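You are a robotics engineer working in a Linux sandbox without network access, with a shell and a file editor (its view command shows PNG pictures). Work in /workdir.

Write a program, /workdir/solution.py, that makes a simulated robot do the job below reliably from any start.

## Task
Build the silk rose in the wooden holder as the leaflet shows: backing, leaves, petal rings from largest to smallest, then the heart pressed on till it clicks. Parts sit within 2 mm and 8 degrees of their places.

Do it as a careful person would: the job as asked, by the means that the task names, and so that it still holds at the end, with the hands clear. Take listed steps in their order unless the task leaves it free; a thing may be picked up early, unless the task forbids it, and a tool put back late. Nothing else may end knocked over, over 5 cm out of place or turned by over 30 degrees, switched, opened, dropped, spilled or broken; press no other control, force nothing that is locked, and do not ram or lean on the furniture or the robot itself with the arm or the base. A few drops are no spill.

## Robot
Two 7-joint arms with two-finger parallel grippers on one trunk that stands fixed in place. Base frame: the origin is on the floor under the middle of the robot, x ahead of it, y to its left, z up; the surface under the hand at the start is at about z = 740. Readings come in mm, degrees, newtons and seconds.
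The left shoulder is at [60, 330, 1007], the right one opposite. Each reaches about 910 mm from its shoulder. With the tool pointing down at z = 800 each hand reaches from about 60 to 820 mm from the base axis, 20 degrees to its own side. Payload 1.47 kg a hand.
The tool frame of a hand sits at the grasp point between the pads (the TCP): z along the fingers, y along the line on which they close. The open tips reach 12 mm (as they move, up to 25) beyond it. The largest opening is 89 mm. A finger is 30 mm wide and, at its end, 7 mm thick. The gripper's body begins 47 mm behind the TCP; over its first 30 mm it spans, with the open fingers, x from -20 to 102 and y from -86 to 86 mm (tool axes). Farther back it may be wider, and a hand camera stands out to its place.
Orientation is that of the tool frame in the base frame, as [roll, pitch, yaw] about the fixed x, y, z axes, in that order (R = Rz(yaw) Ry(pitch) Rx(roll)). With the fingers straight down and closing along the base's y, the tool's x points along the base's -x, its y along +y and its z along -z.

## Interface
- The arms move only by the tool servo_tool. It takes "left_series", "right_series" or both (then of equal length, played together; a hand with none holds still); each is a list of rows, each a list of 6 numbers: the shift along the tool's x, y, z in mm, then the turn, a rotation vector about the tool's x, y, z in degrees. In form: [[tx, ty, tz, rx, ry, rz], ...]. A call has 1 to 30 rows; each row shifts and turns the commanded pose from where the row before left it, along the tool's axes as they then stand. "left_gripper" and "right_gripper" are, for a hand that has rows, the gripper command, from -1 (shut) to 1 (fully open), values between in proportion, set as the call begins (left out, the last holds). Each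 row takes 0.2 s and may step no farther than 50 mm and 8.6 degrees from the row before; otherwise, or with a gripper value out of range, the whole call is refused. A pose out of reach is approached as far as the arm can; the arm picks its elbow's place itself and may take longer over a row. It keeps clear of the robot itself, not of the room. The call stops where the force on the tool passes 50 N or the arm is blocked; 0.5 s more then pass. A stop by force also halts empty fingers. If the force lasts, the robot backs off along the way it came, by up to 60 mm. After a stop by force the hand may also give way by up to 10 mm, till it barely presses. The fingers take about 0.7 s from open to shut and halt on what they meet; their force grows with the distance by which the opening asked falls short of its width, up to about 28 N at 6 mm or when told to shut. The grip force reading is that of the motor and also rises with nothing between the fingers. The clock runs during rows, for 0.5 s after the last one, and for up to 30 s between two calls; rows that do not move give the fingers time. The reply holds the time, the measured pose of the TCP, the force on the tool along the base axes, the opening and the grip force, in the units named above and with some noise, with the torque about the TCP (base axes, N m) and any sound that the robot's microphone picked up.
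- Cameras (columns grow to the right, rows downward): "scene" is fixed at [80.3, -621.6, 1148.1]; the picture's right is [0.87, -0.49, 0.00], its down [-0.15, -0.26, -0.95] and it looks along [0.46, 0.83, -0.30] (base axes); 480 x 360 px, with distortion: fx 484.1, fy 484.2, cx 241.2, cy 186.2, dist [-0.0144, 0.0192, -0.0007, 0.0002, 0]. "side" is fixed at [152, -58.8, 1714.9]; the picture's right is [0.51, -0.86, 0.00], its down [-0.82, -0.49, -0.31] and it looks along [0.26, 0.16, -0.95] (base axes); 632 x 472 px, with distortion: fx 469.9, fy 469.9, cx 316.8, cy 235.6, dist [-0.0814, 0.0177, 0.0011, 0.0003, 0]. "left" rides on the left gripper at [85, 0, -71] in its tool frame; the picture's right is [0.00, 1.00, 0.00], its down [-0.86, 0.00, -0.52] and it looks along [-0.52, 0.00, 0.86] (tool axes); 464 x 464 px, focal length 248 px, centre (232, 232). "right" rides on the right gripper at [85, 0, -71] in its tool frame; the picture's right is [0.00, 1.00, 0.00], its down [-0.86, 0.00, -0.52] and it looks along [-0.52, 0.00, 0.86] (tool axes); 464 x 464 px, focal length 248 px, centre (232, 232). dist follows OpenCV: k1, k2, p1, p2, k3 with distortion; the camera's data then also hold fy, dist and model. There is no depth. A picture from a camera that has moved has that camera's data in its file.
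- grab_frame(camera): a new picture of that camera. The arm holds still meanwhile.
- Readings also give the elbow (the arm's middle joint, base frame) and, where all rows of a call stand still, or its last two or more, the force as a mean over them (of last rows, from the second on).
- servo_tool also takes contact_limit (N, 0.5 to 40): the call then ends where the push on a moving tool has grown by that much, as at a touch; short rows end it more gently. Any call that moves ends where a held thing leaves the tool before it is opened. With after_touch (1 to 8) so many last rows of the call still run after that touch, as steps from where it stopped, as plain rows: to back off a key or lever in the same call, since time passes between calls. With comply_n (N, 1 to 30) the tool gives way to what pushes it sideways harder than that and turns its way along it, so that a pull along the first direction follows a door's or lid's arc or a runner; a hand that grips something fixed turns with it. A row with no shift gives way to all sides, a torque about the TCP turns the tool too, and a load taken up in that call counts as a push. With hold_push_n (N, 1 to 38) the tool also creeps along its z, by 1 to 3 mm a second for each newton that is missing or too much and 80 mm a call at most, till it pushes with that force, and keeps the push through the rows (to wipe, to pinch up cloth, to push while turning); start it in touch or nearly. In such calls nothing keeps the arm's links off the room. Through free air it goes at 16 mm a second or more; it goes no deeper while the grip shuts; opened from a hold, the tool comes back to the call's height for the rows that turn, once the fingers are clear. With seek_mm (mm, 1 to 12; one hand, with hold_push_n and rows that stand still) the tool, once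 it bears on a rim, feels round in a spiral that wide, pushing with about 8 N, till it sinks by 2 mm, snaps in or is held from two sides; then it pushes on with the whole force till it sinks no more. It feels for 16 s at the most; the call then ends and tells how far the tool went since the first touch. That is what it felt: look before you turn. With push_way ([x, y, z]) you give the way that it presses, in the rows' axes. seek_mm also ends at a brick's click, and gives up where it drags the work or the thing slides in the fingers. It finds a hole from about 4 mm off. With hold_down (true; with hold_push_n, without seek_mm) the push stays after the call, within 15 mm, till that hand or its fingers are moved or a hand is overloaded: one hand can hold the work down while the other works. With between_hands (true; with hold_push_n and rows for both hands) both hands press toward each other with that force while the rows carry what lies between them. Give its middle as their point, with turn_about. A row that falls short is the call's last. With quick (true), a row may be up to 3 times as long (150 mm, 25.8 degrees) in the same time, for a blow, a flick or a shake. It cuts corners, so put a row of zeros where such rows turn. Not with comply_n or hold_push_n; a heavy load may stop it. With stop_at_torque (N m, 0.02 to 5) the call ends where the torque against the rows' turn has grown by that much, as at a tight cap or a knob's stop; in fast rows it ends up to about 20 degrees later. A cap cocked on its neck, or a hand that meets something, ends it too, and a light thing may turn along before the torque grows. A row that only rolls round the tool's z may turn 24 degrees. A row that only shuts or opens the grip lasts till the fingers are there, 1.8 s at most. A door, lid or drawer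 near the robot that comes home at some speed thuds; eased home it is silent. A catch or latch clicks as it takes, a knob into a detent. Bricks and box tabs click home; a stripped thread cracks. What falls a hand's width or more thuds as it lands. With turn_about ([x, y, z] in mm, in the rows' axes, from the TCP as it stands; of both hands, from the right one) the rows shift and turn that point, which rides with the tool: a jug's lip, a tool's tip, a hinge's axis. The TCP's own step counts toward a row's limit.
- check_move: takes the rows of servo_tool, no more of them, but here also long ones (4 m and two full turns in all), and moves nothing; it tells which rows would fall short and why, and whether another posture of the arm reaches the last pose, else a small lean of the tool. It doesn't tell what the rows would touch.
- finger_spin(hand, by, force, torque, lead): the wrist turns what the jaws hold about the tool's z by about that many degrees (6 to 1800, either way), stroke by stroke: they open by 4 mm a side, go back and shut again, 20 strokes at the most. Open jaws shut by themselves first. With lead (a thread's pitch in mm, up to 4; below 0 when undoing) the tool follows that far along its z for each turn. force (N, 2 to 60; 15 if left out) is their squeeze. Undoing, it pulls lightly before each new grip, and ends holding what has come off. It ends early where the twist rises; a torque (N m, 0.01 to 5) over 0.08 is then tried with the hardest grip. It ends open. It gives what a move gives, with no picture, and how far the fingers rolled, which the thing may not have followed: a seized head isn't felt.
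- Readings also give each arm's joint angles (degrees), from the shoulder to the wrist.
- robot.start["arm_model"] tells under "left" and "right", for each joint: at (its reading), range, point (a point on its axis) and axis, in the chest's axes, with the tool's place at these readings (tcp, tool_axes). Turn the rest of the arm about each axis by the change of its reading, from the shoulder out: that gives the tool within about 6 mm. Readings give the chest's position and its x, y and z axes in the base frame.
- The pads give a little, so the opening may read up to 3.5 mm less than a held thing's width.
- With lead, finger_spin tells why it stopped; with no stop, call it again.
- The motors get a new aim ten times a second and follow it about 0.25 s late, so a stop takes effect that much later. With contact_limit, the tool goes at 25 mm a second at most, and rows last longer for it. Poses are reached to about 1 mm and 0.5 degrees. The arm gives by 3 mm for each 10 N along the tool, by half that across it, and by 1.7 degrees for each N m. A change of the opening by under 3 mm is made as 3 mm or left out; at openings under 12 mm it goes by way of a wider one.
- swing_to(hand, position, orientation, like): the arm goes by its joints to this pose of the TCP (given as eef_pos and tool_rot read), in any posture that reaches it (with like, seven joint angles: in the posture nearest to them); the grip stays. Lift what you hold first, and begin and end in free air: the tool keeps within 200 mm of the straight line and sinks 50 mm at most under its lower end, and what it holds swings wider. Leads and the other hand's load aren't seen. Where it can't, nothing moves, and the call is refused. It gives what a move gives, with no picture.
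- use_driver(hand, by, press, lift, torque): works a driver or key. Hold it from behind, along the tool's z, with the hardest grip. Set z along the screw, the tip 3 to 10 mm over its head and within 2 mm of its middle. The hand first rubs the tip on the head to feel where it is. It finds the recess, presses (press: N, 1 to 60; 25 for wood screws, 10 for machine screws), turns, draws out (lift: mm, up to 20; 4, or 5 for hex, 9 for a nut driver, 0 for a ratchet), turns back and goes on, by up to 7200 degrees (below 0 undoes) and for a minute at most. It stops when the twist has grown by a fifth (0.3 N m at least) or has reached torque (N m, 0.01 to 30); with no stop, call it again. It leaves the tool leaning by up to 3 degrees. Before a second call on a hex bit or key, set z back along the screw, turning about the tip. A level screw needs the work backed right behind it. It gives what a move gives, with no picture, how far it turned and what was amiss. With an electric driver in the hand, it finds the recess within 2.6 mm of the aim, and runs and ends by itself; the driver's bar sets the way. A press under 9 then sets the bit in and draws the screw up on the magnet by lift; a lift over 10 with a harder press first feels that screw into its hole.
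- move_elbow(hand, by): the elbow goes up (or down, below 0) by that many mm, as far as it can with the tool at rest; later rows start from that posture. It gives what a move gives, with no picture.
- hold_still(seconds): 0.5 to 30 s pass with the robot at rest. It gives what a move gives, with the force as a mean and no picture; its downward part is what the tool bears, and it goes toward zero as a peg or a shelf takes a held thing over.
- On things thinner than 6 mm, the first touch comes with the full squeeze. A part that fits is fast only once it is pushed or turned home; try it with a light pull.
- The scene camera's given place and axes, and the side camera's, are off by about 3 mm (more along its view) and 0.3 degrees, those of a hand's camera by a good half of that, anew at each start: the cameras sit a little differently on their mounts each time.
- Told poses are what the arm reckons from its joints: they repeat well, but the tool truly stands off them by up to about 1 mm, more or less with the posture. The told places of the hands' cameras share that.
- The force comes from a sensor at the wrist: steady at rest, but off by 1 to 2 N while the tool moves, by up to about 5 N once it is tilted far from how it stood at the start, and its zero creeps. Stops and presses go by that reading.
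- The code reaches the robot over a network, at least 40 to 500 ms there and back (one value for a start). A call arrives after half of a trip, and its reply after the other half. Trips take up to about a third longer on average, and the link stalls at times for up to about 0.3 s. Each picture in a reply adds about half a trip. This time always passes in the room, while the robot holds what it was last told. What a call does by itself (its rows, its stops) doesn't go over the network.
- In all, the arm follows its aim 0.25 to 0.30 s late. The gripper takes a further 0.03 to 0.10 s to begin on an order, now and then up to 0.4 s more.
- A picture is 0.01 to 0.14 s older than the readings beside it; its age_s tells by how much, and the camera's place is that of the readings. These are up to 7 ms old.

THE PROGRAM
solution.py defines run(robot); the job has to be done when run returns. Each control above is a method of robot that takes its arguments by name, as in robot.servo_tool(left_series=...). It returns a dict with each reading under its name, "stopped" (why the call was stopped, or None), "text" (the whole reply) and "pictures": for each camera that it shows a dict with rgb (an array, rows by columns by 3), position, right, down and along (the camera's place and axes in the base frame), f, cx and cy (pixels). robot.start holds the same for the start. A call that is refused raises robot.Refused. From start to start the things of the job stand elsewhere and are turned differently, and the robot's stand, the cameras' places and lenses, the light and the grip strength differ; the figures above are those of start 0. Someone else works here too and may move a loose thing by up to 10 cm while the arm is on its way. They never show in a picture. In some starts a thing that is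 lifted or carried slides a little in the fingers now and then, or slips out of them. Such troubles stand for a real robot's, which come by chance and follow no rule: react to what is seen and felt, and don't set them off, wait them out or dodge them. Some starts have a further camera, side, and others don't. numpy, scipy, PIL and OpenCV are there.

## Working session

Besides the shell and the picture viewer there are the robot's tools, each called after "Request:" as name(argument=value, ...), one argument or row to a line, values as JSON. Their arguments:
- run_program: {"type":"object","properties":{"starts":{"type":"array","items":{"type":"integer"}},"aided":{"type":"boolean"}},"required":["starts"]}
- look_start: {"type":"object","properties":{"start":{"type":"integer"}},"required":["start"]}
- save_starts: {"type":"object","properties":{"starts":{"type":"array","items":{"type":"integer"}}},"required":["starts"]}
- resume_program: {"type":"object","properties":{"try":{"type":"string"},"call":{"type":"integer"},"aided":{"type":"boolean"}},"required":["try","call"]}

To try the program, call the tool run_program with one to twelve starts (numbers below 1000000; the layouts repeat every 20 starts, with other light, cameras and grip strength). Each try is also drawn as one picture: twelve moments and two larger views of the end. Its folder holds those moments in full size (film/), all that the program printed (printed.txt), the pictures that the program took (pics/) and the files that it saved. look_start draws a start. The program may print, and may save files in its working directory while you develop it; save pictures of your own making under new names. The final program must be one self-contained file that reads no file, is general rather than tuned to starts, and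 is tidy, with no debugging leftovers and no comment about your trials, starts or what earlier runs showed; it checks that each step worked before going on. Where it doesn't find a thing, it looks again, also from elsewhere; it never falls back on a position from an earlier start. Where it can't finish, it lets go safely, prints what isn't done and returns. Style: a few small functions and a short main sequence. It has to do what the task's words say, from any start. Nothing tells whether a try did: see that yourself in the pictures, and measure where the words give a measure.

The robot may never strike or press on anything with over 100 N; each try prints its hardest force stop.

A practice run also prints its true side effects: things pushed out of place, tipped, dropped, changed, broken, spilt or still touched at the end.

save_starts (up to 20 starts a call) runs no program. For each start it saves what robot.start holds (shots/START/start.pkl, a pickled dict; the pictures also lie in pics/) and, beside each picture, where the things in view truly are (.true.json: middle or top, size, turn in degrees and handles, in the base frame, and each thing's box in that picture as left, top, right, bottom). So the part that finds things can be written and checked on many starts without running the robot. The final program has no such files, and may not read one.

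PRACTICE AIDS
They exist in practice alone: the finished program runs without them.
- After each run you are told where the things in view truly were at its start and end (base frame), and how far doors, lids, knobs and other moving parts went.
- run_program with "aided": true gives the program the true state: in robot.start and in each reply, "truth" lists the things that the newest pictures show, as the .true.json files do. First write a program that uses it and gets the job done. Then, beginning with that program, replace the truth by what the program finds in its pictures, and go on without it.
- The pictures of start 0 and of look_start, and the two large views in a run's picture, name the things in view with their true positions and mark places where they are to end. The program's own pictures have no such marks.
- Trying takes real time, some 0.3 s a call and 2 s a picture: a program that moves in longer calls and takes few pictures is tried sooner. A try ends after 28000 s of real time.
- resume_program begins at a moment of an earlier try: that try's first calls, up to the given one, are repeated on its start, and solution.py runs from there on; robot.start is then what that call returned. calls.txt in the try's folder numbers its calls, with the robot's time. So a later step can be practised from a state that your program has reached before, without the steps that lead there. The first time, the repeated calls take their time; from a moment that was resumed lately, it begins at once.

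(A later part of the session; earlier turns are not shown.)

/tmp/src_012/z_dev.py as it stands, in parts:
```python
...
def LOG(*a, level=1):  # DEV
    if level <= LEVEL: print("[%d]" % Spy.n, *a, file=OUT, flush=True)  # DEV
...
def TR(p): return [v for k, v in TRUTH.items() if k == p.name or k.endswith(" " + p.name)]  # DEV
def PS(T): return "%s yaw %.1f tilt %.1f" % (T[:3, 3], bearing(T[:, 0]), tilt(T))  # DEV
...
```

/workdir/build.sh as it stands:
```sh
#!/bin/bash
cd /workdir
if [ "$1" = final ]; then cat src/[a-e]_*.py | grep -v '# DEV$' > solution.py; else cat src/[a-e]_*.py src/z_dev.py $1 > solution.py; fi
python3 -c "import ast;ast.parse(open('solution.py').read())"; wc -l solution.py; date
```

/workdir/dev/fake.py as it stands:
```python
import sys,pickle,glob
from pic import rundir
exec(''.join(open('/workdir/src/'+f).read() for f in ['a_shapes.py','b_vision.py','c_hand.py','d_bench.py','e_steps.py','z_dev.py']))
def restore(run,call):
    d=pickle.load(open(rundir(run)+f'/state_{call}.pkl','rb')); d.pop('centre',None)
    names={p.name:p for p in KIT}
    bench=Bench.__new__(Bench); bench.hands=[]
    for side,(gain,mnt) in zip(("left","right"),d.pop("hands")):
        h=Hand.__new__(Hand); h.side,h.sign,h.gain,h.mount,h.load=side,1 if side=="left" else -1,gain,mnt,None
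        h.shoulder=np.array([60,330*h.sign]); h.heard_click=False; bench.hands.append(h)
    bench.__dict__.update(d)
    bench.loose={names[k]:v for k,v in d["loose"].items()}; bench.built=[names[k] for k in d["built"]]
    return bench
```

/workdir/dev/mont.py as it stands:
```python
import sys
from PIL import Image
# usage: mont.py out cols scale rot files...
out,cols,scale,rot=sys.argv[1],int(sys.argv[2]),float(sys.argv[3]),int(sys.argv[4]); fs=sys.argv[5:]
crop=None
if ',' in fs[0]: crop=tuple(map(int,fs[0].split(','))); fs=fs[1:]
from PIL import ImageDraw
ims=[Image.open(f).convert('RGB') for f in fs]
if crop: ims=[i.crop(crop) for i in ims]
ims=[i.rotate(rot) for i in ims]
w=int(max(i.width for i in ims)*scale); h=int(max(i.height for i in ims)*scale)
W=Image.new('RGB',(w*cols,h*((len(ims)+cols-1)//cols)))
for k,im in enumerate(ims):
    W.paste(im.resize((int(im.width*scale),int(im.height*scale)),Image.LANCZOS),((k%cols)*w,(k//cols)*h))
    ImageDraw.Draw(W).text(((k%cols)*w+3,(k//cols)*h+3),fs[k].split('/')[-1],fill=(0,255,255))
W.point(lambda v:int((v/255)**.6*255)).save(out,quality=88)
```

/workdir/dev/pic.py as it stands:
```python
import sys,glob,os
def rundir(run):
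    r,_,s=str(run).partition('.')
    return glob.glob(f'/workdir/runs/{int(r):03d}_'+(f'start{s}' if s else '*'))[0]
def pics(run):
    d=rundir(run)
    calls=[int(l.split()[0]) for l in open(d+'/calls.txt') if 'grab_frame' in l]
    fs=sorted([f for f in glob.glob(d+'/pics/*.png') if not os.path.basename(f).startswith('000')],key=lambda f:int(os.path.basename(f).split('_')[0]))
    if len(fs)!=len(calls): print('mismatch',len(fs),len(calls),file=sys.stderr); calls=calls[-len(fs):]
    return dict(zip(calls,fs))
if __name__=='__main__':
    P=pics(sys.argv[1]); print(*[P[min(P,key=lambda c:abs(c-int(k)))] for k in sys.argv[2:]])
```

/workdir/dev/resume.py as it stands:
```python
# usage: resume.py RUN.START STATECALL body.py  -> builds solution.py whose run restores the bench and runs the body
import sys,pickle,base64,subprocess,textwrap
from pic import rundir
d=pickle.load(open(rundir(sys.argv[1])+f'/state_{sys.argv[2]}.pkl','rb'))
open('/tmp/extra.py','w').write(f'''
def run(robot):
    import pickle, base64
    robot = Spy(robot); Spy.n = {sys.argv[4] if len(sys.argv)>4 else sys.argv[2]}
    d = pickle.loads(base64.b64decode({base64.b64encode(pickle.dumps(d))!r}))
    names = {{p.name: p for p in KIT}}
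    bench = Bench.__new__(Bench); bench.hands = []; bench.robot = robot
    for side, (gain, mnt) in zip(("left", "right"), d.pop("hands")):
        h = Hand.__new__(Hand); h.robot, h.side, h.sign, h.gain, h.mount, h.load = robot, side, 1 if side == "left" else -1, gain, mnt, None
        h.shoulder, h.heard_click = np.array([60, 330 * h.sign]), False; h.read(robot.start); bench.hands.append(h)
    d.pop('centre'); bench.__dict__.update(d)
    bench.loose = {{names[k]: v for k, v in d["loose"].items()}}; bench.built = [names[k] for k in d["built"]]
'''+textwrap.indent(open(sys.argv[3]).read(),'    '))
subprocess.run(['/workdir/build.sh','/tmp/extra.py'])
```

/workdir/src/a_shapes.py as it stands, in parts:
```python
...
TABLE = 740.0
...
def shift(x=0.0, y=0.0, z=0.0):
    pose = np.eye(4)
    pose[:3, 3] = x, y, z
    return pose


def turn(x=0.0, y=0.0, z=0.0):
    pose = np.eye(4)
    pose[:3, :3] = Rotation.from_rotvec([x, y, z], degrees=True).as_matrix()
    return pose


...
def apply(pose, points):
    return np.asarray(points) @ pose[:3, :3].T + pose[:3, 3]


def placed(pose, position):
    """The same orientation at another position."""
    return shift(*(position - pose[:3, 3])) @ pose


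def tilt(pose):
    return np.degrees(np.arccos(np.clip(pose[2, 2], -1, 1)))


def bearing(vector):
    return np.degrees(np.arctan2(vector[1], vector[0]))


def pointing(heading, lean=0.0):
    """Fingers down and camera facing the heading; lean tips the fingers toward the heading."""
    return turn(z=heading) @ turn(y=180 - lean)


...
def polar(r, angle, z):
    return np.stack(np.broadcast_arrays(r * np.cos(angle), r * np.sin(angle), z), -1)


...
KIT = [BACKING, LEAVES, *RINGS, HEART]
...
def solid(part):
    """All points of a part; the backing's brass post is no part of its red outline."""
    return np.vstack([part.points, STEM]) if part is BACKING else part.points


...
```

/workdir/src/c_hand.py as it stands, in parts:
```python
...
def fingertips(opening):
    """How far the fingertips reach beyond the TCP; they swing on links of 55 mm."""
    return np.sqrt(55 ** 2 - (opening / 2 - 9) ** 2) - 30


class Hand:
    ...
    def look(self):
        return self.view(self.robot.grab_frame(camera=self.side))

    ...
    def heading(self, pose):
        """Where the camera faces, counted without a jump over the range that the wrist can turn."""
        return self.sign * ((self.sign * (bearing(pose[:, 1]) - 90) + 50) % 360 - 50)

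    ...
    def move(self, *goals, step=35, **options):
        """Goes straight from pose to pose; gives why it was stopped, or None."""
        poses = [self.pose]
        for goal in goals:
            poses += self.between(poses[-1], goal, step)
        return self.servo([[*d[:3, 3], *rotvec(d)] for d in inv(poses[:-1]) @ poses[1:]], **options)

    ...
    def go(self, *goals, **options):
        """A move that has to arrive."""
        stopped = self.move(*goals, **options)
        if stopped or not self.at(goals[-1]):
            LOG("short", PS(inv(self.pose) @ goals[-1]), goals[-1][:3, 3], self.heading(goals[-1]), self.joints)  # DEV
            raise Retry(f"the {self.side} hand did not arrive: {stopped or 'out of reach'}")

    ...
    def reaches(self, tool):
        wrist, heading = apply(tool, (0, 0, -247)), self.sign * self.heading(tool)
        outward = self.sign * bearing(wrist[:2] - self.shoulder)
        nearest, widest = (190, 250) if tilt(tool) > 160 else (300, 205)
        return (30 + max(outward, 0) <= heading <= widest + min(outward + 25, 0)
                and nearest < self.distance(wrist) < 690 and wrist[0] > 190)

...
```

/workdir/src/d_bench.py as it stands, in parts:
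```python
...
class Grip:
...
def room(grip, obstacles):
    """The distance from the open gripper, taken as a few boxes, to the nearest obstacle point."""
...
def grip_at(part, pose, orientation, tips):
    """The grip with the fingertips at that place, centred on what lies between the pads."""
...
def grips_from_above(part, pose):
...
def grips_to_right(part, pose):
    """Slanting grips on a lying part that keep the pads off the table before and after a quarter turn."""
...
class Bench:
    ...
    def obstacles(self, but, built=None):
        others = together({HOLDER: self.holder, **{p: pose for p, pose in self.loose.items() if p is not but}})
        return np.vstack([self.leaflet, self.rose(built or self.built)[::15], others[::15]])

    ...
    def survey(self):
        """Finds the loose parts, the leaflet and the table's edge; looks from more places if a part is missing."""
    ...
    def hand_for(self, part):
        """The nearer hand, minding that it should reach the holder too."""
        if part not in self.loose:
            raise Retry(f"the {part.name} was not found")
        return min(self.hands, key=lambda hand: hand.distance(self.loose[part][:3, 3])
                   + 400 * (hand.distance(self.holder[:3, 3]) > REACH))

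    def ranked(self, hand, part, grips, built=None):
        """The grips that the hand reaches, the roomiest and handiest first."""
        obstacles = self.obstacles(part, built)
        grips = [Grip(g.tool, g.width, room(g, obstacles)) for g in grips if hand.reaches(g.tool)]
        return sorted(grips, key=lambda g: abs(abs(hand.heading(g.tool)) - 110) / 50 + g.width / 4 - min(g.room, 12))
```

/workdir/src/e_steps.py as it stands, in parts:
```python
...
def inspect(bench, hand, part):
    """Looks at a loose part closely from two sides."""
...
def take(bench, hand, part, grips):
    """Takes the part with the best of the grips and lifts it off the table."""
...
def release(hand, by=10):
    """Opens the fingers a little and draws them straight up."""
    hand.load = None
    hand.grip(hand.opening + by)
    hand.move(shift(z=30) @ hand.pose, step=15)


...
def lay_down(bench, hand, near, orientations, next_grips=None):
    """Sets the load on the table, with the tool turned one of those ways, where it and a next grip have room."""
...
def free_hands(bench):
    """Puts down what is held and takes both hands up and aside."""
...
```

Request:
resume_program(
  try="023_start42",
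  call=209,
  aided=true,
)

```text
start 42: the program ran to its end; ended at 573 s after 96 calls; force stops 2, the hardest at 50 N; side effects: none; picture: runs/025_start42/film.png
truly, at the start (base frame, mm): brooch backing middle [337.0, 117.0, 760.0], turned -171.0 degrees; leaf collar middle [433.0, 331.0, 747.0], turned 21.0 degrees; largest petal ring middle [624.0, -265.0, 750.0], turned -124.0 degrees; large petal ring middle [558.0, 177.0, 752.0], turned -11.0 degrees; medium petal ring middle [507.0, -171.0, 753.0], turned -120.0 degrees; smallish petal ring middle [591.0, 305.0, 754.0], turned -81.0 degrees; small petal ring middle [357.0, -79.0, 754.0], turned 34.0 degrees; smallest petal ring middle [397.0, 24.0, 753.0], turned -151.0 degrees; rose heart middle [466.0, 211.0, 750.0], turned -42.0 degrees
truly, at the end (base frame, mm): brooch backing middle [517.0, 50.0, 785.0], turned -174.0 degrees; leaf collar middle [527.0, 39.0, 780.0], turned 44.0 degrees; largest petal ring middle [517.0, 51.0, 786.0], turned -91.0 degrees; large petal ring middle [517.0, 50.0, 791.0], turned -19.0 degrees; medium petal ring middle [585.0, -83.0, 753.0], turned 93.0 degrees; smallish petal ring middle [591.0, 305.0, 754.0], turned -81.0 degrees; small petal ring middle [357.0, -79.0, 754.0], turned 34.0 degrees; smallest petal ring middle [397.0, 24.0, 753.0], turned -151.0 degrees; rose heart middle [466.0, 211.0, 750.0], turned -42.0 degrees; leaflet middle [741.0, 50.0, 873.0], turned -90.0 degrees; large yellow ribbon reel middle [762.0, -400.0, 753.0], turned -70.0 degrees; brown stock box middle [762.0, 500.0, 769.0], turned -91.0 degrees
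```

```bash
cd /workdir && grep -v "stops so far: [0-9]*, the hardest at 50 N'\]" runs/025_start42/log.txt | cut -c1-220
```

```text
[219] survey missing [] low 0.82 leaflet [ 647.9 -156.8  740.   646.7  257.2  740. ] 418
[223] medium petal ring [ 549.4 -111.4  763.7] yaw 172.4 tilt 179.0 0.85 moved 1 [([550.0, -111.0, 753.0], 130.0, 179, [739.0, 766.0])]
[223] TRIAL 9 35 0
[229]   grip right head -134 room 8 width 52.7 17.0
[231]   FAIL the fingers missed the medium petal ring
[235] medium petal ring [ 551.9 -119.9  763.5] yaw 103.1 tilt 179.5 0.85 moved 9 [([553.0, -120.0, 753.0], 133.0, 179, [739.0, 766.0])]
[235] TRIAL 9 -55 0
[241]    ! ['stops so far: 1, the hardest at 50 N', 'stopped in row 2 (right hand): the force on the tool passed its limit at 50 N (the readings are from after the']
[241]   grip right head -95 room 24 width 52.6 0.0
[243]   FAIL the fingers missed the medium petal ring
[247] medium petal ring [ 557.4 -116.3  763.6] yaw 171.3 tilt 179.2 0.85 moved 7 [([558.0, -116.0, 753.0], 129.0, 179, [739.0, 766.0])]
[247] TRIAL 6 35 0
[254]    ! ['stops so far: 2, the hardest at 50 N', 'stopped in row 2 (right hand): the force on the tool passed its limit at 50 N (the readings are from after the']
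[254]   grip right head -99 room 5 width 54.2 1.1
[256]   FAIL the fingers missed the medium petal ring
[260] medium petal ring [ 564.8 -116.3  763.4] yaw 171.7 tilt 179.7 0.85 moved 7 [([566.0, -116.0, 753.0], 129.0, 179, [739.0, 766.0])]
[260] TRIAL 6 -55 1
[266]   grip right head -116 room 32 width 53.6 0.0
[268]   FAIL the fingers missed the medium petal ring
[272] medium petal ring [583.  -81.4 763.4] yaw -152.1 tilt 179.4 0.82 moved 39 [([584.0, -82.0, 753.0], 94.0, 179, [739.0, 766.0])]
[272] TRIAL 0.7 35 0
[279]   grip right head -98 room 3 width 58.6 53.3
[281]   lifted 0.0 [([590.0, -81.0, 752.0], 94.0, 179, [739.0, 766.0])]
[284]   FAIL the medium petal ring was not found
[288] medium petal ring [581.9 -82.5 763.3] yaw 136.1 tilt 178.6 0.84 moved 1 [([583.0, -82.0, 753.0], 94.0, 179, [739.0, 766.0])]
[288] TRIAL 9 35 1
[288]   FAIL there is no room to grip the medium petal ring
[292] medium petal ring [582.  -82.4 763.7] yaw 136.2 tilt 178.6 0.84 moved 0 [([583.0, -82.0, 753.0], 94.0, 179, [739.0, 766.0])]
[292] TRIAL 12 35 0
[299]   grip right head -98 room 10 width 50.1 0.0
[301]   FAIL the fingers missed the medium petal ring
[305] medium petal ring [584.5 -83.1 763.4] yaw -152.7 tilt 178.8 0.84 moved 3 [([585.0, -83.0, 753.0], 93.0, 179, [739.0, 766.0])]
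[305] TRIAL 0.7 35 1
[305]   FAIL there is no room to grip the medium petal ring
```

```bash
cd /workdir && cat > /tmp/body.py <<'E'
part = [p for p in KIT if p not in bench.built][0]
free_hands(bench); bench.survey()
for height, off, flip in ((2, 0, 0), (1, 0, 0), (0, 0, 0), (0, 1, 0), (0.5, 0, 1), (-0.5, 0, 1)):
    try:
        hand = bench.hand_for(part); inspect(bench, hand, part); pose = bench.loose[part]
        if tilt(pose) < 150: break
        first, step = {3: (30, 60), 4: (45, 90), 5: (18, 36)}[part.fold]
        grips = [grip_at(part, pose, pointing(bearing(pose[:, 0]) + angle), np.r_[pose[:2, 3], TABLE + height]) for angle in range(first + off * step // 2, 360, step)]
        LOG("TRIAL", height, off)
        take(bench, hand, part, grips)
        hand.look(); LOG("  lifted", hand.opening, TR(part))
        if flip:
            lay_down(bench, hand, pose[:3, 3], [pointing(hand.sign * h, -min(42 + part.radius, 80)) for h in (110, 60, 160)])
            LOG(hand.joints, hand.reply[hand.side + "_elbow"])
        else:
            hand.move(shift(z=-20) @ hand.pose, step=2, contact_limit=3); release(hand); bench.loose[part] = pose
    except Retry as e:
        LOG("  FAIL", e); hand.load = None
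        if part not in bench.loose: bench.loose[part] = pose
E
cd dev; python3 resume.py 23.42 194 /tmp/body.py 209
```

```text
1114 solution.py
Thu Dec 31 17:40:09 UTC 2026
```

Request:
resume_program(
  try="023_start42",
  call=209,
  aided=true,
)

```text
start 42: the program ran to its end; ended at 524 s after 78 calls; force stops 2, the hardest at 50 N; side effects: none; picture: runs/026_start42/film.png
truly, at the start (base frame, mm): brooch backing middle [337.0, 117.0, 760.0], turned -171.0 degrees; leaf collar middle [433.0, 331.0, 747.0], turned 21.0 degrees; largest petal ring middle [624.0, -265.0, 750.0], turned -124.0 degrees; large petal ring middle [558.0, 177.0, 752.0], turned -11.0 degrees; medium petal ring middle [507.0, -171.0, 753.0], turned -120.0 degrees; smallish petal ring middle [591.0, 305.0, 754.0], turned -81.0 degrees; small petal ring middle [357.0, -79.0, 754.0], turned 34.0 degrees; smallest petal ring middle [397.0, 24.0, 753.0], turned -151.0 degrees; rose heart middle [466.0, 211.0, 750.0], turned -42.0 degrees
truly, at the end (base frame, mm): brooch backing middle [517.0, 50.0, 785.0], turned -174.0 degrees; leaf collar middle [527.0, 39.0, 780.0], turned 44.0 degrees; largest petal ring middle [517.0, 51.0, 786.0], turned -91.0 degrees; large petal ring middle [517.0, 50.0, 791.0], turned -19.0 degrees; medium petal ring middle [579.0, -132.0, 753.0], turned 110.0 degrees; smallish petal ring middle [591.0, 305.0, 754.0], turned -81.0 degrees; small petal ring middle [357.0, -79.0, 754.0], turned 34.0 degrees; smallest petal ring middle [397.0, 24.0, 753.0], turned -151.0 degrees; rose heart middle [466.0, 211.0, 750.0], turned -42.0 degrees; leaflet middle [741.0, 50.0, 873.0], turned -90.0 degrees; large yellow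 ribbon reel middle [762.0, -400.0, 753.0], turned -70.0 degrees; brown stock box middle [762.0, 500.0, 769.0], turned -91.0 degrees
```

```bash
cd /workdir && grep -v "stops so far: [0-9]*, the hardest at 50 N'\]" $(ls -d runs/* | tail -1)/log.txt | cut -c1-220
```

```text
[219] survey missing [] low 0.82 leaflet [ 648.1 -156.8  740.   646.7  259.2  740. ] 418
[223] medium petal ring [ 549.4 -111.4  763.8] yaw 172.5 tilt 179.3 0.85 moved 1 [([550.0, -111.0, 753.0], 130.0, 179, [739.0, 766.0])]
[223] TRIAL 2 0
[230]   grip right head -98 room 18 width 58.7 50.7
[232]   lifted 0.0 [([553.0, -114.0, 752.0], 132.0, 179, [739.0, 766.0])]
[239] medium petal ring [ 554.5 -114.6  763.9] yaw 174.0 tilt 179.5 0.85 moved 6 [([556.0, -114.0, 753.0], 132.0, 179, [739.0, 766.0])]
[239] TRIAL 1 0
[245]    ! ['stops so far: 1, the hardest at 50 N', 'stopped in row 2 (right hand): the force on the tool passed its limit at 50 N (the readings are from after the']
[245]   grip right head -96 room 21 width 60.7 14.4
[247]   FAIL the fingers missed the medium petal ring
[251] medium petal ring [ 562.5 -112.6  763.7] yaw 176.1 tilt 179.6 0.85 moved 8 [([564.0, -112.0, 753.0], 134.0, 179, [739.0, 766.0])]
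[251] TRIAL 0 0
[257]   grip right head -130 room 19 width 61.7 61.0
[259]   lifted 61.0 [([563.0, -112.0, 772.0], 134.0, 179, [759.0, 786.0])]
[266] medium petal ring [ 561.9 -111.8  763.4] yaw 176.3 tilt 179.6 0.85 moved 1 [([563.0, -112.0, 753.0], 134.0, 179, [739.0, 766.0])]
[266] TRIAL 0 1
[272]   grip right head -112 room 15 width 63.3 55.9
[273]    ! ['stops so far: 2, the hardest at 50 N', 'stopped in row 3 (right hand): the force on the tool passed its limit at 50 N (the readings are from after the']
[273] short [-1.2  0.1 -1.5] yaw 0.1 tilt 0.3 [ 564.6 -109.9  788.7] -111.90314169313831 [28.1, 29.0, -4.8, 109.7, 3.6, 40.7, -47.0]
[273]   FAIL the right hand did not arrive: stopped in row 3 (right hand): the force on the tool passed its limit at 50 N (the readings are from after the stop); the commanded pose is now the measured one
[274] short [-1.2  0.7 -7.5] yaw 0.1 tilt 0.6 [ 561.8 -111.8  875. ] -30.00000000000003 [16.1, 21.1, 8.4, 106.6, -4.1, 53.2, -123.7]
[274]   FAIL the right hand did not arrive: out of reach
[278] medium petal ring [ 566.1 -110.1  763.8] yaw -177.2 tilt 179.7 0.85 moved 5 [([567.0, -110.0, 753.0], 141.0, 179, [739.0, 766.0])]
[278] TRIAL -0.5 0
[284]   grip right head -123 room 15 width 62.1 61.0
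[286]   lifted 61.0 [([567.0, -110.0, 771.0], 141.0, 179, [757.0, 784.0])]
[287]    ! ['stops so far: 2, the hardest at 50 N', 'stopped in row 7 (right hand): the held thing left the tool; the commanded pose is now the measured one']
[287] short [-1.1  0.8  0.6] yaw -0.4 tilt 56.7 [ 552.7 -127.4  795.4] -110.0 [11.0, 21.6, 9.1, 123.5, 22.5, 26.3, -70.2]
[287]   FAIL the right hand did not arrive: stopped in row 7 (right hand): the held thing left the tool; the commanded pose is now the measured one
```

```bash
cd /workdir && ls runs/026_start42/pics/*.png | tail -22 | tr '\n' ' '; python3 dev/mont.py v/a.jpg 4 1.3 0 90,180,380,440 $(cd dev; python3 pic.py 26 256 259 283 286)
```

```text
runs/026_start42/pics/261_right.png runs/026_start42/pics/266_right.png runs/026_start42/pics/268_right.png runs/026_start42/pics/271_right.png runs/026_start42/pics/276_right.png runs/026_start42/pics/278_right.png runs/026_start42/pics/282_right.png runs/026_start42/pics/284_right.png runs/026_start42/pics/289_right.png runs/026_start42/pics/291_right.png runs/026_start42/pics/294_right.png runs/026_start42/pics/296_right.png runs/026_start42/pics/300_right.png runs/026_start42/pics/305_right.png runs/026_start42/pics/307_right.png runs/026_start42/pics/310_right.png runs/026_start42/pics/312_right.png runs/026_start42/pics/318_right.png runs/026_start42/pics/320_right.png runs/026_start42/pics/323_right.png runs/026_start42/pics/325_right.png runs/026_start42/pics/328_right.png mismatch 27 87
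```

View /workdir/v/a.jpg

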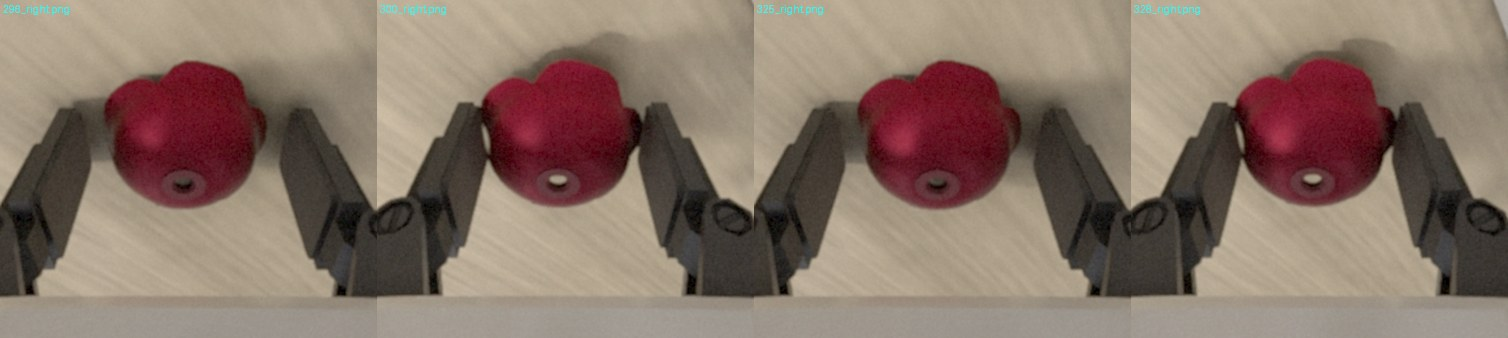

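```bash
cd /workdir && cat > /tmp/body.py <<'E'
part = [p for p in KIT if p not in bench.built][0]
free_hands(bench); bench.survey()
for height, flip in ((-1, 0), (-2, 0), (0, 0), (-1.5, 1), (-1.5, 1), (-1.5, 1)):
    try:
        hand = bench.hand_for(part); inspect(bench, hand, part); pose = bench.loose[part]
        if tilt(pose) < 150: break
        first, step = {3: (30, 60), 4: (45, 90), 5: (18, 36)}[part.fold]
        grips = [grip_at(part, pose, pointing(bearing(pose[:, 0]) + angle), np.r_[pose[:2, 3], TABLE + height]) for angle in range(first, 360, step)]
        LOG("TRIAL", height)
        take(bench, hand, part, grips)
        hand.look(); LOG("  lifted", hand.opening, TR(part), hand.pose[2, 3])
        lean = -min(42 + part.radius, 80)
        if flip:
            lay_down(bench, hand, pose[:3, 3], [pointing(hand.sign * h, lean) for h in (110, 60, 160)])
            LOG(hand.joints, hand.reply[hand.side + "_elbow"])
        else:
            here = hand.pose
            hand.go(shift(z=15) @ here @ turn(y=50), here); LOG("  swung", hand.opening)
            hand.move(shift(z=-20) @ hand.pose, step=2, contact_limit=3); release(hand); bench.loose[part] = pose
    except Retry as e:
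        LOG("  FAIL", e); hand.load = None
        free_hands(bench); bench.survey()
E
cd dev; python3 resume.py 23.42 194 /tmp/body.py 209
```

```text
1117 solution.py
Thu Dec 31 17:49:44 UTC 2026
```

Request:
resume_program(
  try="023_start42",
  call=209,
  aided=true,
)

```text
start 42: the program crashed; ended at 517 s after 62 calls; force stops 0; side effects: none; picture: runs/027_start42/film.png
truly, at the start (base frame, mm): brooch backing middle [337.0, 117.0, 760.0], turned -171.0 degrees; leaf collar middle [433.0, 331.0, 747.0], turned 21.0 degrees; largest petal ring middle [624.0, -265.0, 750.0], turned -124.0 degrees; large petal ring middle [558.0, 177.0, 752.0], turned -11.0 degrees; medium petal ring middle [507.0, -171.0, 753.0], turned -120.0 degrees; smallish petal ring middle [591.0, 305.0, 754.0], turned -81.0 degrees; small petal ring middle [357.0, -79.0, 754.0], turned 34.0 degrees; smallest petal ring middle [397.0, 24.0, 753.0], turned -151.0 degrees; rose heart middle [466.0, 211.0, 750.0], turned -42.0 degrees
truly, at the end (base frame, mm): brooch backing middle [517.0, 50.0, 785.0], turned -174.0 degrees; leaf collar middle [527.0, 39.0, 780.0], turned 44.0 degrees; largest petal ring middle [517.0, 51.0, 786.0], turned -91.0 degrees; large petal ring middle [517.0, 50.0, 791.0], turned -19.0 degrees; medium petal ring middle [558.0, -91.0, 753.0], turned 135.0 degrees; smallish petal ring middle [591.0, 305.0, 754.0], turned -81.0 degrees; small petal ring middle [357.0, -79.0, 754.0], turned 34.0 degrees; smallest petal ring middle [397.0, 24.0, 753.0], turned -151.0 degrees; rose heart middle [466.0, 211.0, 750.0], turned -42.0 degrees; leaflet middle [741.0, 50.0, 873.0], turned -90.0 degrees; large yellow ribbon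 reel middle [762.0, -400.0, 753.0], turned -70.0 degrees; brown stock box middle [762.0, 500.0, 769.0], turned -91.0 degrees
Traceback (most recent call last):
  File "solution.py", line 1105, in run
    take(bench, hand, part, grips)
    ~~~~^^^^^^^^^^^^^^^^^^^^^^^^^^
  File "solution.py", line 810, in take
    lift_clear(bench, hand)
    ~~~~~~~~~~^^^^^^^^^^^^^
  File "solution.py", line 827, in lift_clear
    hand.go(shift(z=20) @ tool, step=10)
    ~~~~~~~^^^^^^^^^^^^^^^^^^^^^^^^^^^^^
  File "solution.py", line 507, in go
    raise Retry(f"the {self.side} hand did not arrive: {stopped or 'out of reach'}")
<run_path>.Retry: the right hand did not arrive: stopped in row 3 (right hand): the held thing left the tool; the commanded pose is now the measured one

During handling of the above exception, another exception occurred:

Traceback (most recent call last):
  File "solution.py", line 1117, in run
    free_hands(bench); bench.survey()
    ~~~~~~~~~~^^^^^^^
  File "solution.py", line 1027, in free_hands
    bench.park(hand)
    ~~~~~~~~~~^^^^^^
  File "solution.py", line 665, in park
    raise Retry(f"the {hand.side} hand did not get out of the way")
<run_path>.Retry: the right hand did not get out of the way
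```

```bash
cd /workdir && cat > dev/last.sh <<'E'
#!/bin/bash
d=${1:-$(ls -d /workdir/runs/* | tail -1)}; echo $d
grep -v "stops so far: [0-9]*, the hardest at 50 N'\]" $d/log.txt | cut -c1-200
E
chmod +x dev/last.sh; dev/last.sh; cd dev; python3 resume.py 23.52 325 /tmp/body.py 340
```

```text
/workdir/runs/027_start42
[219] survey missing [] low 0.80 leaflet [ 648.  -154.8  740.   646.8  259.2  740. ] 418
[223] medium petal ring [ 549.5 -111.3  763.9] yaw 172.4 tilt 179.1 0.84 moved 0 [([550.0, -111.0, 753.0], 130.0, 179, [739.0, 766.0])]
[223] TRIAL -1
[229]   grip right head -98 room 18 width 62.1 58.1
[231]   lifted 16.6 [([552.0, -110.0, 752.0], 133.0, 179, [739.0, 766.0])] 790.0
[232]    ! ['stopped in row 8 (right hand): the held thing left the tool; the commanded pose is now the measured one']
[232] short [-1.3  2.4  4.6] yaw -0.0 tilt 48.5 [ 550.9 -109.3  790. ] -97.80488687971604 [-13.7, 28.6, 26.5, 122.7, 69.2, 37.2, -133.4]
[232]   FAIL the right hand did not arrive: stopped in row 8 (right hand): the held thing left the tool; the commanded pose is now the measured one
[242] survey missing [] low 0.78 leaflet [ 647.6 -154.8  740.   647.1  257.2  740. ] 418
[246] medium petal ring [552.2 -93.7 763.5] yaw 175.5 tilt 179.7 0.84 moved 1 [([553.0, -94.0, 753.0], 133.0, 179, [739.0, 766.0])]
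[246] TRIAL -2
[252]   grip right head -130 room 22 width 62.1 61.0
[254]   lifted 61.0 [([553.0, -94.0, 770.0], 133.0, 179, [757.0, 784.0])] 778.8
[255]   swung 59.2
[262] medium petal ring [552.7 -94.2 763.5] yaw 175.4 tilt 179.4 0.85 moved 1 [([554.0, -94.0, 753.0], 133.0, 179, [739.0, 766.0])]
[262] TRIAL 0
[269]   grip right head -131 room 23 width 61.3 55.9
[270]    ! ['stopped in row 3 (right hand): the held thing left the tool; the commanded pose is now the measured one']
[270] short [-0.5  1.3  1.7] yaw 0.1 tilt 0.5 [556.4 -94.1 788.3] -130.90733061357366 [27.5, 28.2, -2.1, 110.1, 1.6, 40.9, -24.7]
[270]   FAIL the right hand did not arrive: stopped in row 3 (right hand): the held thing left the tool; the commanded pose is now the measured one
[271]    ! ['stopped in row 3 (right hand): the held thing left the tool; the commanded pose is now the measured one']
1117 solution.py
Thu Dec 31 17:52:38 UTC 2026
```

Request:
resume_program(
  try="023_start52",
  call=340,
  aided=true,
)

```text
start 52: the program ran to its end; ended at 837 s after 79 calls; force stops 0; side effects: none; picture: runs/028_start52/film.png
truly, at the start (base frame, mm): brooch backing middle [489.0, -83.0, 760.0], turned -118.0 degrees; leaf collar middle [372.0, 175.0, 747.0], turned 159.0 degrees; largest petal ring middle [534.0, -340.0, 750.0], turned 128.0 degrees; large petal ring middle [340.0, -34.0, 752.0], turned -117.0 degrees; medium petal ring middle [365.0, -256.0, 753.0], turned 44.0 degrees; smallish petal ring middle [524.0, 265.0, 754.0], turned -41.0 degrees; small petal ring middle [482.0, -170.0, 754.0], turned 150.0 degrees; smallest petal ring middle [238.0, -209.0, 753.0], turned -71.0 degrees; rose heart middle [312.0, -336.0, 750.0], turned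 -104.0 degrees; leaflet middle [640.0, -29.0, 873.0], turned -87.0 degrees; large yellow ribbon reel middle [662.0, -500.0, 753.0], turned -70.0 degrees
truly, at the end (base frame, mm): brooch backing middle [418.0, -50.0, 785.0], turned -91.0 degrees; leaf collar middle [426.0, -37.0, 780.0], turned 150.0 degrees; largest petal ring middle [419.0, -50.0, 786.0], turned 126.0 degrees; large petal ring middle [417.0, -49.0, 791.0], turned -155.0 degrees; medium petal ring middle [417.0, -50.0, 795.0], turned 55.0 degrees; smallish petal ring middle [426.0, 175.0, 754.0], turned 105.0 degrees; small petal ring middle [482.0, -170.0, 754.0], turned 150.0 degrees; smallest petal ring middle [238.0, -209.0, 753.0], turned -71.0 degrees; rose heart middle [312.0, -336.0, 750.0], turned -104.0 degrees; leaflet middle [640.0, -29.0, 873.0], turned -87.0 degrees; large yellow ribbon reel middle [662.0, -500.0, 753.0], turned -70.0 degrees; brown stock box middle [662.0, 400.0, 769.0], turned -91.0 degrees
```

```bash
cd /workdir && dev/last.sh
```

```text
/workdir/runs/028_start52
[350] survey missing [] low 0.75 leaflet [ 559.6 -244.6  740.   536.7  179.6  740. ] 408
[355] smallish petal ring [437.9 124.5 765.5] yaw 170.6 tilt 179.2 0.81 moved 2 [([438.0, 123.0, 754.0], -49.0, 179, [739.0, 768.0])]
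[355] TRIAL -1
[361]   grip left head 126 room 28 width 49.9 50.2
[363]   lifted 50.2 [([438.0, 124.0, 772.0], -44.0, 179, [758.0, 787.0])] 781.9
[364]   swung 49.2
[371] smallish petal ring [439.5 123.7 765.8] yaw 84.9 tilt 177.3 0.81 moved 2 [([438.0, 123.0, 754.0], -44.0, 178, [739.0, 769.0])]
[371] TRIAL -2
[377]   grip left head 130 room 29 width 49.9 50.2
[379]   lifted 50.2 [([438.0, 123.0, 771.0], -41.0, 179, [757.0, 786.0])] 780.7
[380]   swung 50.2
[387] smallish petal ring [438.6 123.5 766.1] yaw 88.5 tilt 179.1 0.82 moved 1 [([438.0, 123.0, 754.0], -41.0, 179, [739.0, 768.0])]
[387] TRIAL 0
[393]   grip left head 133 room 29 width 49.9 49.5
[395]   lifted 49.5 [([439.0, 123.0, 772.0], -37.0, 179, [758.0, 787.0])] 782.4
[396]   swung 49.5
[403] smallish petal ring [439.5 123.4 765.5] yaw -177.5 tilt 179.1 0.82 moved 1 [([439.0, 123.0, 754.0], -37.0, 179, [739.0, 768.0])]
[403] TRIAL -1.5
[409]   grip left head 138 room 30 width 49.9 50.8
[411]   lifted 50.2 [([441.0, 123.0, 771.0], -33.0, 179, [757.0, 786.0])] 781.0
[413]   laid [435.3 151.6 772.4] yaw -179.0 tilt 110.8 head 110 room 31 0.8
[415] [-8.0, 16.4, 7.6, 149.9, 103.5, 62.5, -166.3] [192.0, 341.9, 1273.0]
[419] smallish petal ring [425.4 175.8 739.5] yaw -23.5 tilt 0.6 0.84 moved 26 [([426.0, 175.0, 754.0], 105.0, 0, [740.0, 768.0])]
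```

```bash
cd /workdir/dev && cat > t6.py <<'E'
from fake import *
import matplotlib; matplotlib.use('Agg')
E
python3 -c "import matplotlib" ; cat > t6.py <<'E'
from fake import *
from PIL import Image, ImageDraw
def last(run):
    return restore(run,max(int(f.split('_')[-1][:-4]) for f in glob.glob(rundir(run)+'/state_*.pkl')))
CASES=['23.57','23.41','23.47','23.49','23.54','23.48']
if __name__=='__main__':
  W=Image.new('RGB',(1500,1000),'white'); d=ImageDraw.Draw(W)
  for k,run in enumerate(CASES):
    b=last(run); part=[p for p in KIT if p not in b.built][0]; pose=b.loose[part]; obs=b.obstacles(part); mid=apply(pose,part.middle)
    def px(p): return (250-(p[1]-mid[1])*1.6+500*(k%3), 250-(p[0]-mid[0])*1.6+500*(k//3))
    for pts,col in ((obs[obs[:,2]<TABLE+100],'grey'),(apply(pose,part.points[::10]),'red')):
        for p in pts:
            if abs(p[:2]-mid[:2]).max()<150: d.point(px(p),fill=col)
    d.text((500*(k%3)+5,500*(k//3)+5),run+' '+part.name,fill='blue')
    print(run,part.name,PS(pose),'holder',b.centre,'chosen',b.hand_for(part).side)
    for h in b.hands:
        G=b.ranked(h,part,grips_from_above(part,pose)); print('  ',h.side,'above',sorted([(round(g.room),round(h.heading(g.tool))) for g in G])[::-1][:3],end=' ')
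        if tilt(pose)>30: G=b.ranked(h,part,grips_to_right(part,pose)); print('right',sorted([(round(g.room),round(h.heading(g.tool))) for g in G])[::-1][:3],end=' ')
        R=[]
        for hd,lean in product(range(0,360,15),(0,-20,-40,-55,20,35)):
            tool=pointing(hd,lean); g=grip_at(part,pose,tool,np.r_[mid[:2],TABLE+2+15*abs(np.sin(np.radians(lean)))]+tool[:3,2]*(1,1,0)*6)
            if h.reaches(g.tool): R.append((round(room(g,obs)),hd,lean))
        print('any',sorted(R)[::-1][:4],'vertical',sorted([r for r in R if r[2]==0])[::-1][:2])
  W.save('/workdir/v/a.png')
E
OMP_NUM_THREADS=1 python3 t6.py
```

```text
23.57 smallest petal ring [494.3  36.3 746.2] yaw -166.1 tilt 60.5 holder [417.8  99.9] chosen left
   left above [(-5, 230), (-5, 50), (-6, 230)] right [(4, 50)] any [(9, 135, 0), (9, 120, 0), (9, 90, 35), (8, 90, 20)] vertical [(9, 135, 0), (9, 120, 0)]
   right above [(-5, -130), (-6, -130), (-7, -130)] right [(6, -130)] any [(11, 255, -55), (9, 255, -40), (9, 135, 0), (8, 270, -20)] vertical [(9, 135, 0), (4, 330, 0)]
23.41 small petal ring [556.2 -44.8 766.5] yaw 138.7 tilt 178.5 holder [516.7  -0.8] chosen right
   left above [(-16, 224), (-16, 224), (-16, 224)] right [(-12, 60), (-16, 60), (-17, 90)] any [(-5, 90, 20), (-8, 150, 0), (-8, 135, 0), (-8, 120, 0)] vertical [(-8, 150, 0), (-8, 135, 0)]
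   right above [(-16, -136), (-16, -136), (-16, -136)] right [(3, -60), (2, -90), (-4, -120)] any [(4, 300, -55), (2, 315, -40), (2, 285, -55), (1, 270, -55)] vertical [(-8, 330, 0), (-8, 315, 0)]
23.47 heart [584.9  52.7 748.8] yaw 136.6 tilt 90.0 holder [516.8 100.8] chosen left
   left above [(-7, 239), (-7, 59), (-9, 239)] right [(0, 59)] any [(0, 60, 35), (-2, 75, 20), (-3, 75, 35), (-3, 60, 20)] vertical [(-8, 135, 0), (-8, 120, 0)]
   right above [(2, -31), (2, -31), (0, -31)] right [(3, -121)] any [(2, 330, 0), (1, 240, -55), (0, 240, -40), (-2, 255, -20)] vertical [(2, 330, 0), (-4, 315, 0)]
23.49 heart [445.7  13.9 748.5] yaw 77.4 tilt 90.0 holder [466.7  49.5] chosen left
   left above [(-10, 85), (-13, 85), (-15, 175)] right [] any [(6, 60, 35), (5, 45, 35), (1, 75, 35), (0, 45, 20)] vertical [(-11, 225, 0), (-11, 45, 0)]
   right above [(-10, -95), (-13, -95), (-15, -95)] right [] any [(8, 240, -55), (7, 225, -40), (6, 240, -40), (4, 255, -55)] vertical [(-11, 225, 0), (-13, 210, 0)]
23.54 leaf collar [418.1 144.9 740.3] yaw -21.9 tilt 0.3 holder [417.   49.6] chosen left
   left above [(-4, 218), (-7, 98)] Traceback (most recent call last):
  File "<string>", line 1, in <module>
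    import matplotlib
ModuleNotFoundError: No module named 'matplotlib'
Traceback (most recent call last):
  File "/workdir/dev/t6.py", line 21, in <module>
    tool=pointing(hd,lean); g=grip_at(part,pose,tool,np.r_[mid[:2],TABLE+2+15*abs(np.sin(np.radians(lean)))]+tool[:3,2]*(1,1,0)*6)
                              ~~~~~~~^^^^^^^^^^^^^^^^^^^^^^^^^^^^^^^^^^^^^^^^^^^^^^^^^^^^^^^^^^^^^^^^^^^^^^^^^^^^^^^^^^^^^^^^^^^^^
  File "<string>", line 586, in grip_at
ValueError: zero-size array to reduction operation maximum which has no identity
```

View /workdir/v/a.png

```text
The path /workdir/v/a.png does not exist. Please provide a valid path.
```

```bash
cd /workdir/dev && cat > t7.py <<'E'
from t6 import *
import time
def strokes(part, pose):
    middle, points = apply(pose, part.middle), apply(pose, solid(part)[::40])
    for way, side, lean in product(range(0, 360, 15), range(0, 360, 90), (0, -30, -55, 30)):
        tool, along = pointing(way + side, lean), polar(1, np.radians(way), 0)
        tool = placed(tool, (*middle[:2] + 12 * tool[:2, 2], TABLE + 2 + 15 * abs(tool[2, 0]))) @ shift(z=-fingertips(0))
        while room(Grip(tool, 0), points) < 0:
            tool = shift(*-3 * along) @ tool
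        yield tool, 50 * along, (way, side, lean)
W=Image.new('RGB',(1500,1000),'white'); d=ImageDraw.Draw(W)
for k,run in enumerate(CASES):
    t=time.time()
    b=last(run); part=[p for p in KIT if p not in b.built][0]; pose=b.loose[part]; obs=b.obstacles(part); mid=apply(pose,part.middle)
    def px(p): return (250-(p[1]-mid[1])*1.6+500*(k%3), 250-(p[0]-mid[0])*1.6+500*(k//3))
    for pts,col in ((obs[obs[:,2]<TABLE+100],'grey'),(apply(pose,part.points[::10]),'red')):
        for p in pts:
            if abs(p[:2]-mid[:2]).max()<150: d.point(px(p),fill=col)
    d.text((500*(k%3)+5,500*(k//3)+5),run+' '+part.name,fill='blue')
    tree=cKDTree(obs); flat=cKDTree(obs[:,:2]); pts=apply(pose,part.points[::40]); R=[]
    for tool,way,tag in strokes(part,pose):
        hs=[h.side for h in b.hands if h.reaches(tool) and h.reaches(shift(*way)@tool)]
        if not hs: continue
        r=min(room(Grip(p,0),obs) for p in (tool@shift(z=-50),tool@shift(z=-25),tool,shift(*way/2)@tool,shift(*way)@tool))
        sw=min(tree.query(pts+way*s)[0].min() for s in (0.2,0.4,0.6,0.8))
        R.append((round(r),round(sw),round(flat.query((mid+0.8*way)[:2])[0]),tag,hs,tool,way))
    R.sort(key=lambda r:-(min(r[0],r[1],8)+r[2]/10))
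    print(run,part.name,'now',round(flat.query(mid[:2])[0]),'%.1fs'%(time.time()-t)); [print('   ',r[:5]) for r in R[:5]]
    tool,way=R[0][5:]; a=apply(tool,(0,0,24)); d.line([px(a),px(a+way)],fill='blue',width=2); d.line([px(a),px(apply(tool,(0,0,-50)))],fill='green',width=3); d.ellipse([px(a+4),px(a-4)],fill='green')
W.save('/workdir/v/a.png')
E
OMP_NUM_THREADS=1 python3 t7.py
```

```text
23.57 smallest petal ring now 41 7.3s
    (7, 7, 16, (345, 270, -55), ['right'])
    (3, 36, 55, (240, 90, 0), ['right'])
    (5, 27, 33, (90, 0, 30), ['left'])
    (5, 27, 33, (90, 180, -30), ['right'])
    (7, 6, 15, (0, 90, 30), ['left'])
23.41 small petal ring now 6 6.5s
    (0, 8, 42, (15, 270, -55), ['right'])
    (0, 7, 26, (240, 90, -30), ['right'])
    (-2, 10, 46, (0, 270, -55), ['right'])
    (-1, 1, 20, (60, 270, -30), ['right'])
    (-3, 6, 36, (30, 270, -30), ['right'])
23.47 heart now 24 5.5s
    (0, 2, 7, (60, 270, 0), ['right'])
    (-5, 19, 41, (240, 90, 0), ['right'])
    (-6, 15, 22, (90, 0, 30), ['left'])
    (-6, 15, 22, (90, 180, -30), ['right'])
    (-6, 1, 2, (45, 270, 0), ['right'])
23.49 heart now 11 6.5s
    (4, 5, 15, (150, 90, -55), ['right'])
    (1, 5, 20, (315, 90, 30), ['left'])
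    (1, 5, 20, (315, 270, -30), ['right'])
    (1, 5, 15, (150, 90, -30), ['right'])
    (1, 5, 15, (150, 270, 30), ['left'])
23.54 leaf collar now 43 6.3s
    (5, 1, 41, (330, 0, -30), ['right'])
    (3, 1, 41, (330, 90, -30), ['left'])
    (3, 1, 41, (330, 90, -55), ['left'])
    (6, 1, 41, (330, 270, -30), ['right'])
    (2, 3, 21, (255, 180, -30), ['left'])
23.48 leaf collar now 60 5.5s
    (12, 10, 49, (90, 0, 0), ['left'])
    (12, 10, 49, (90, 0, -30), ['left'])
    (8, 10, 49, (90, 0, 30), ['left'])
    (8, 10, 49, (90, 180, -30), ['right'])
    (17, 6, 64, (270, 180, 0), ['left'])
```

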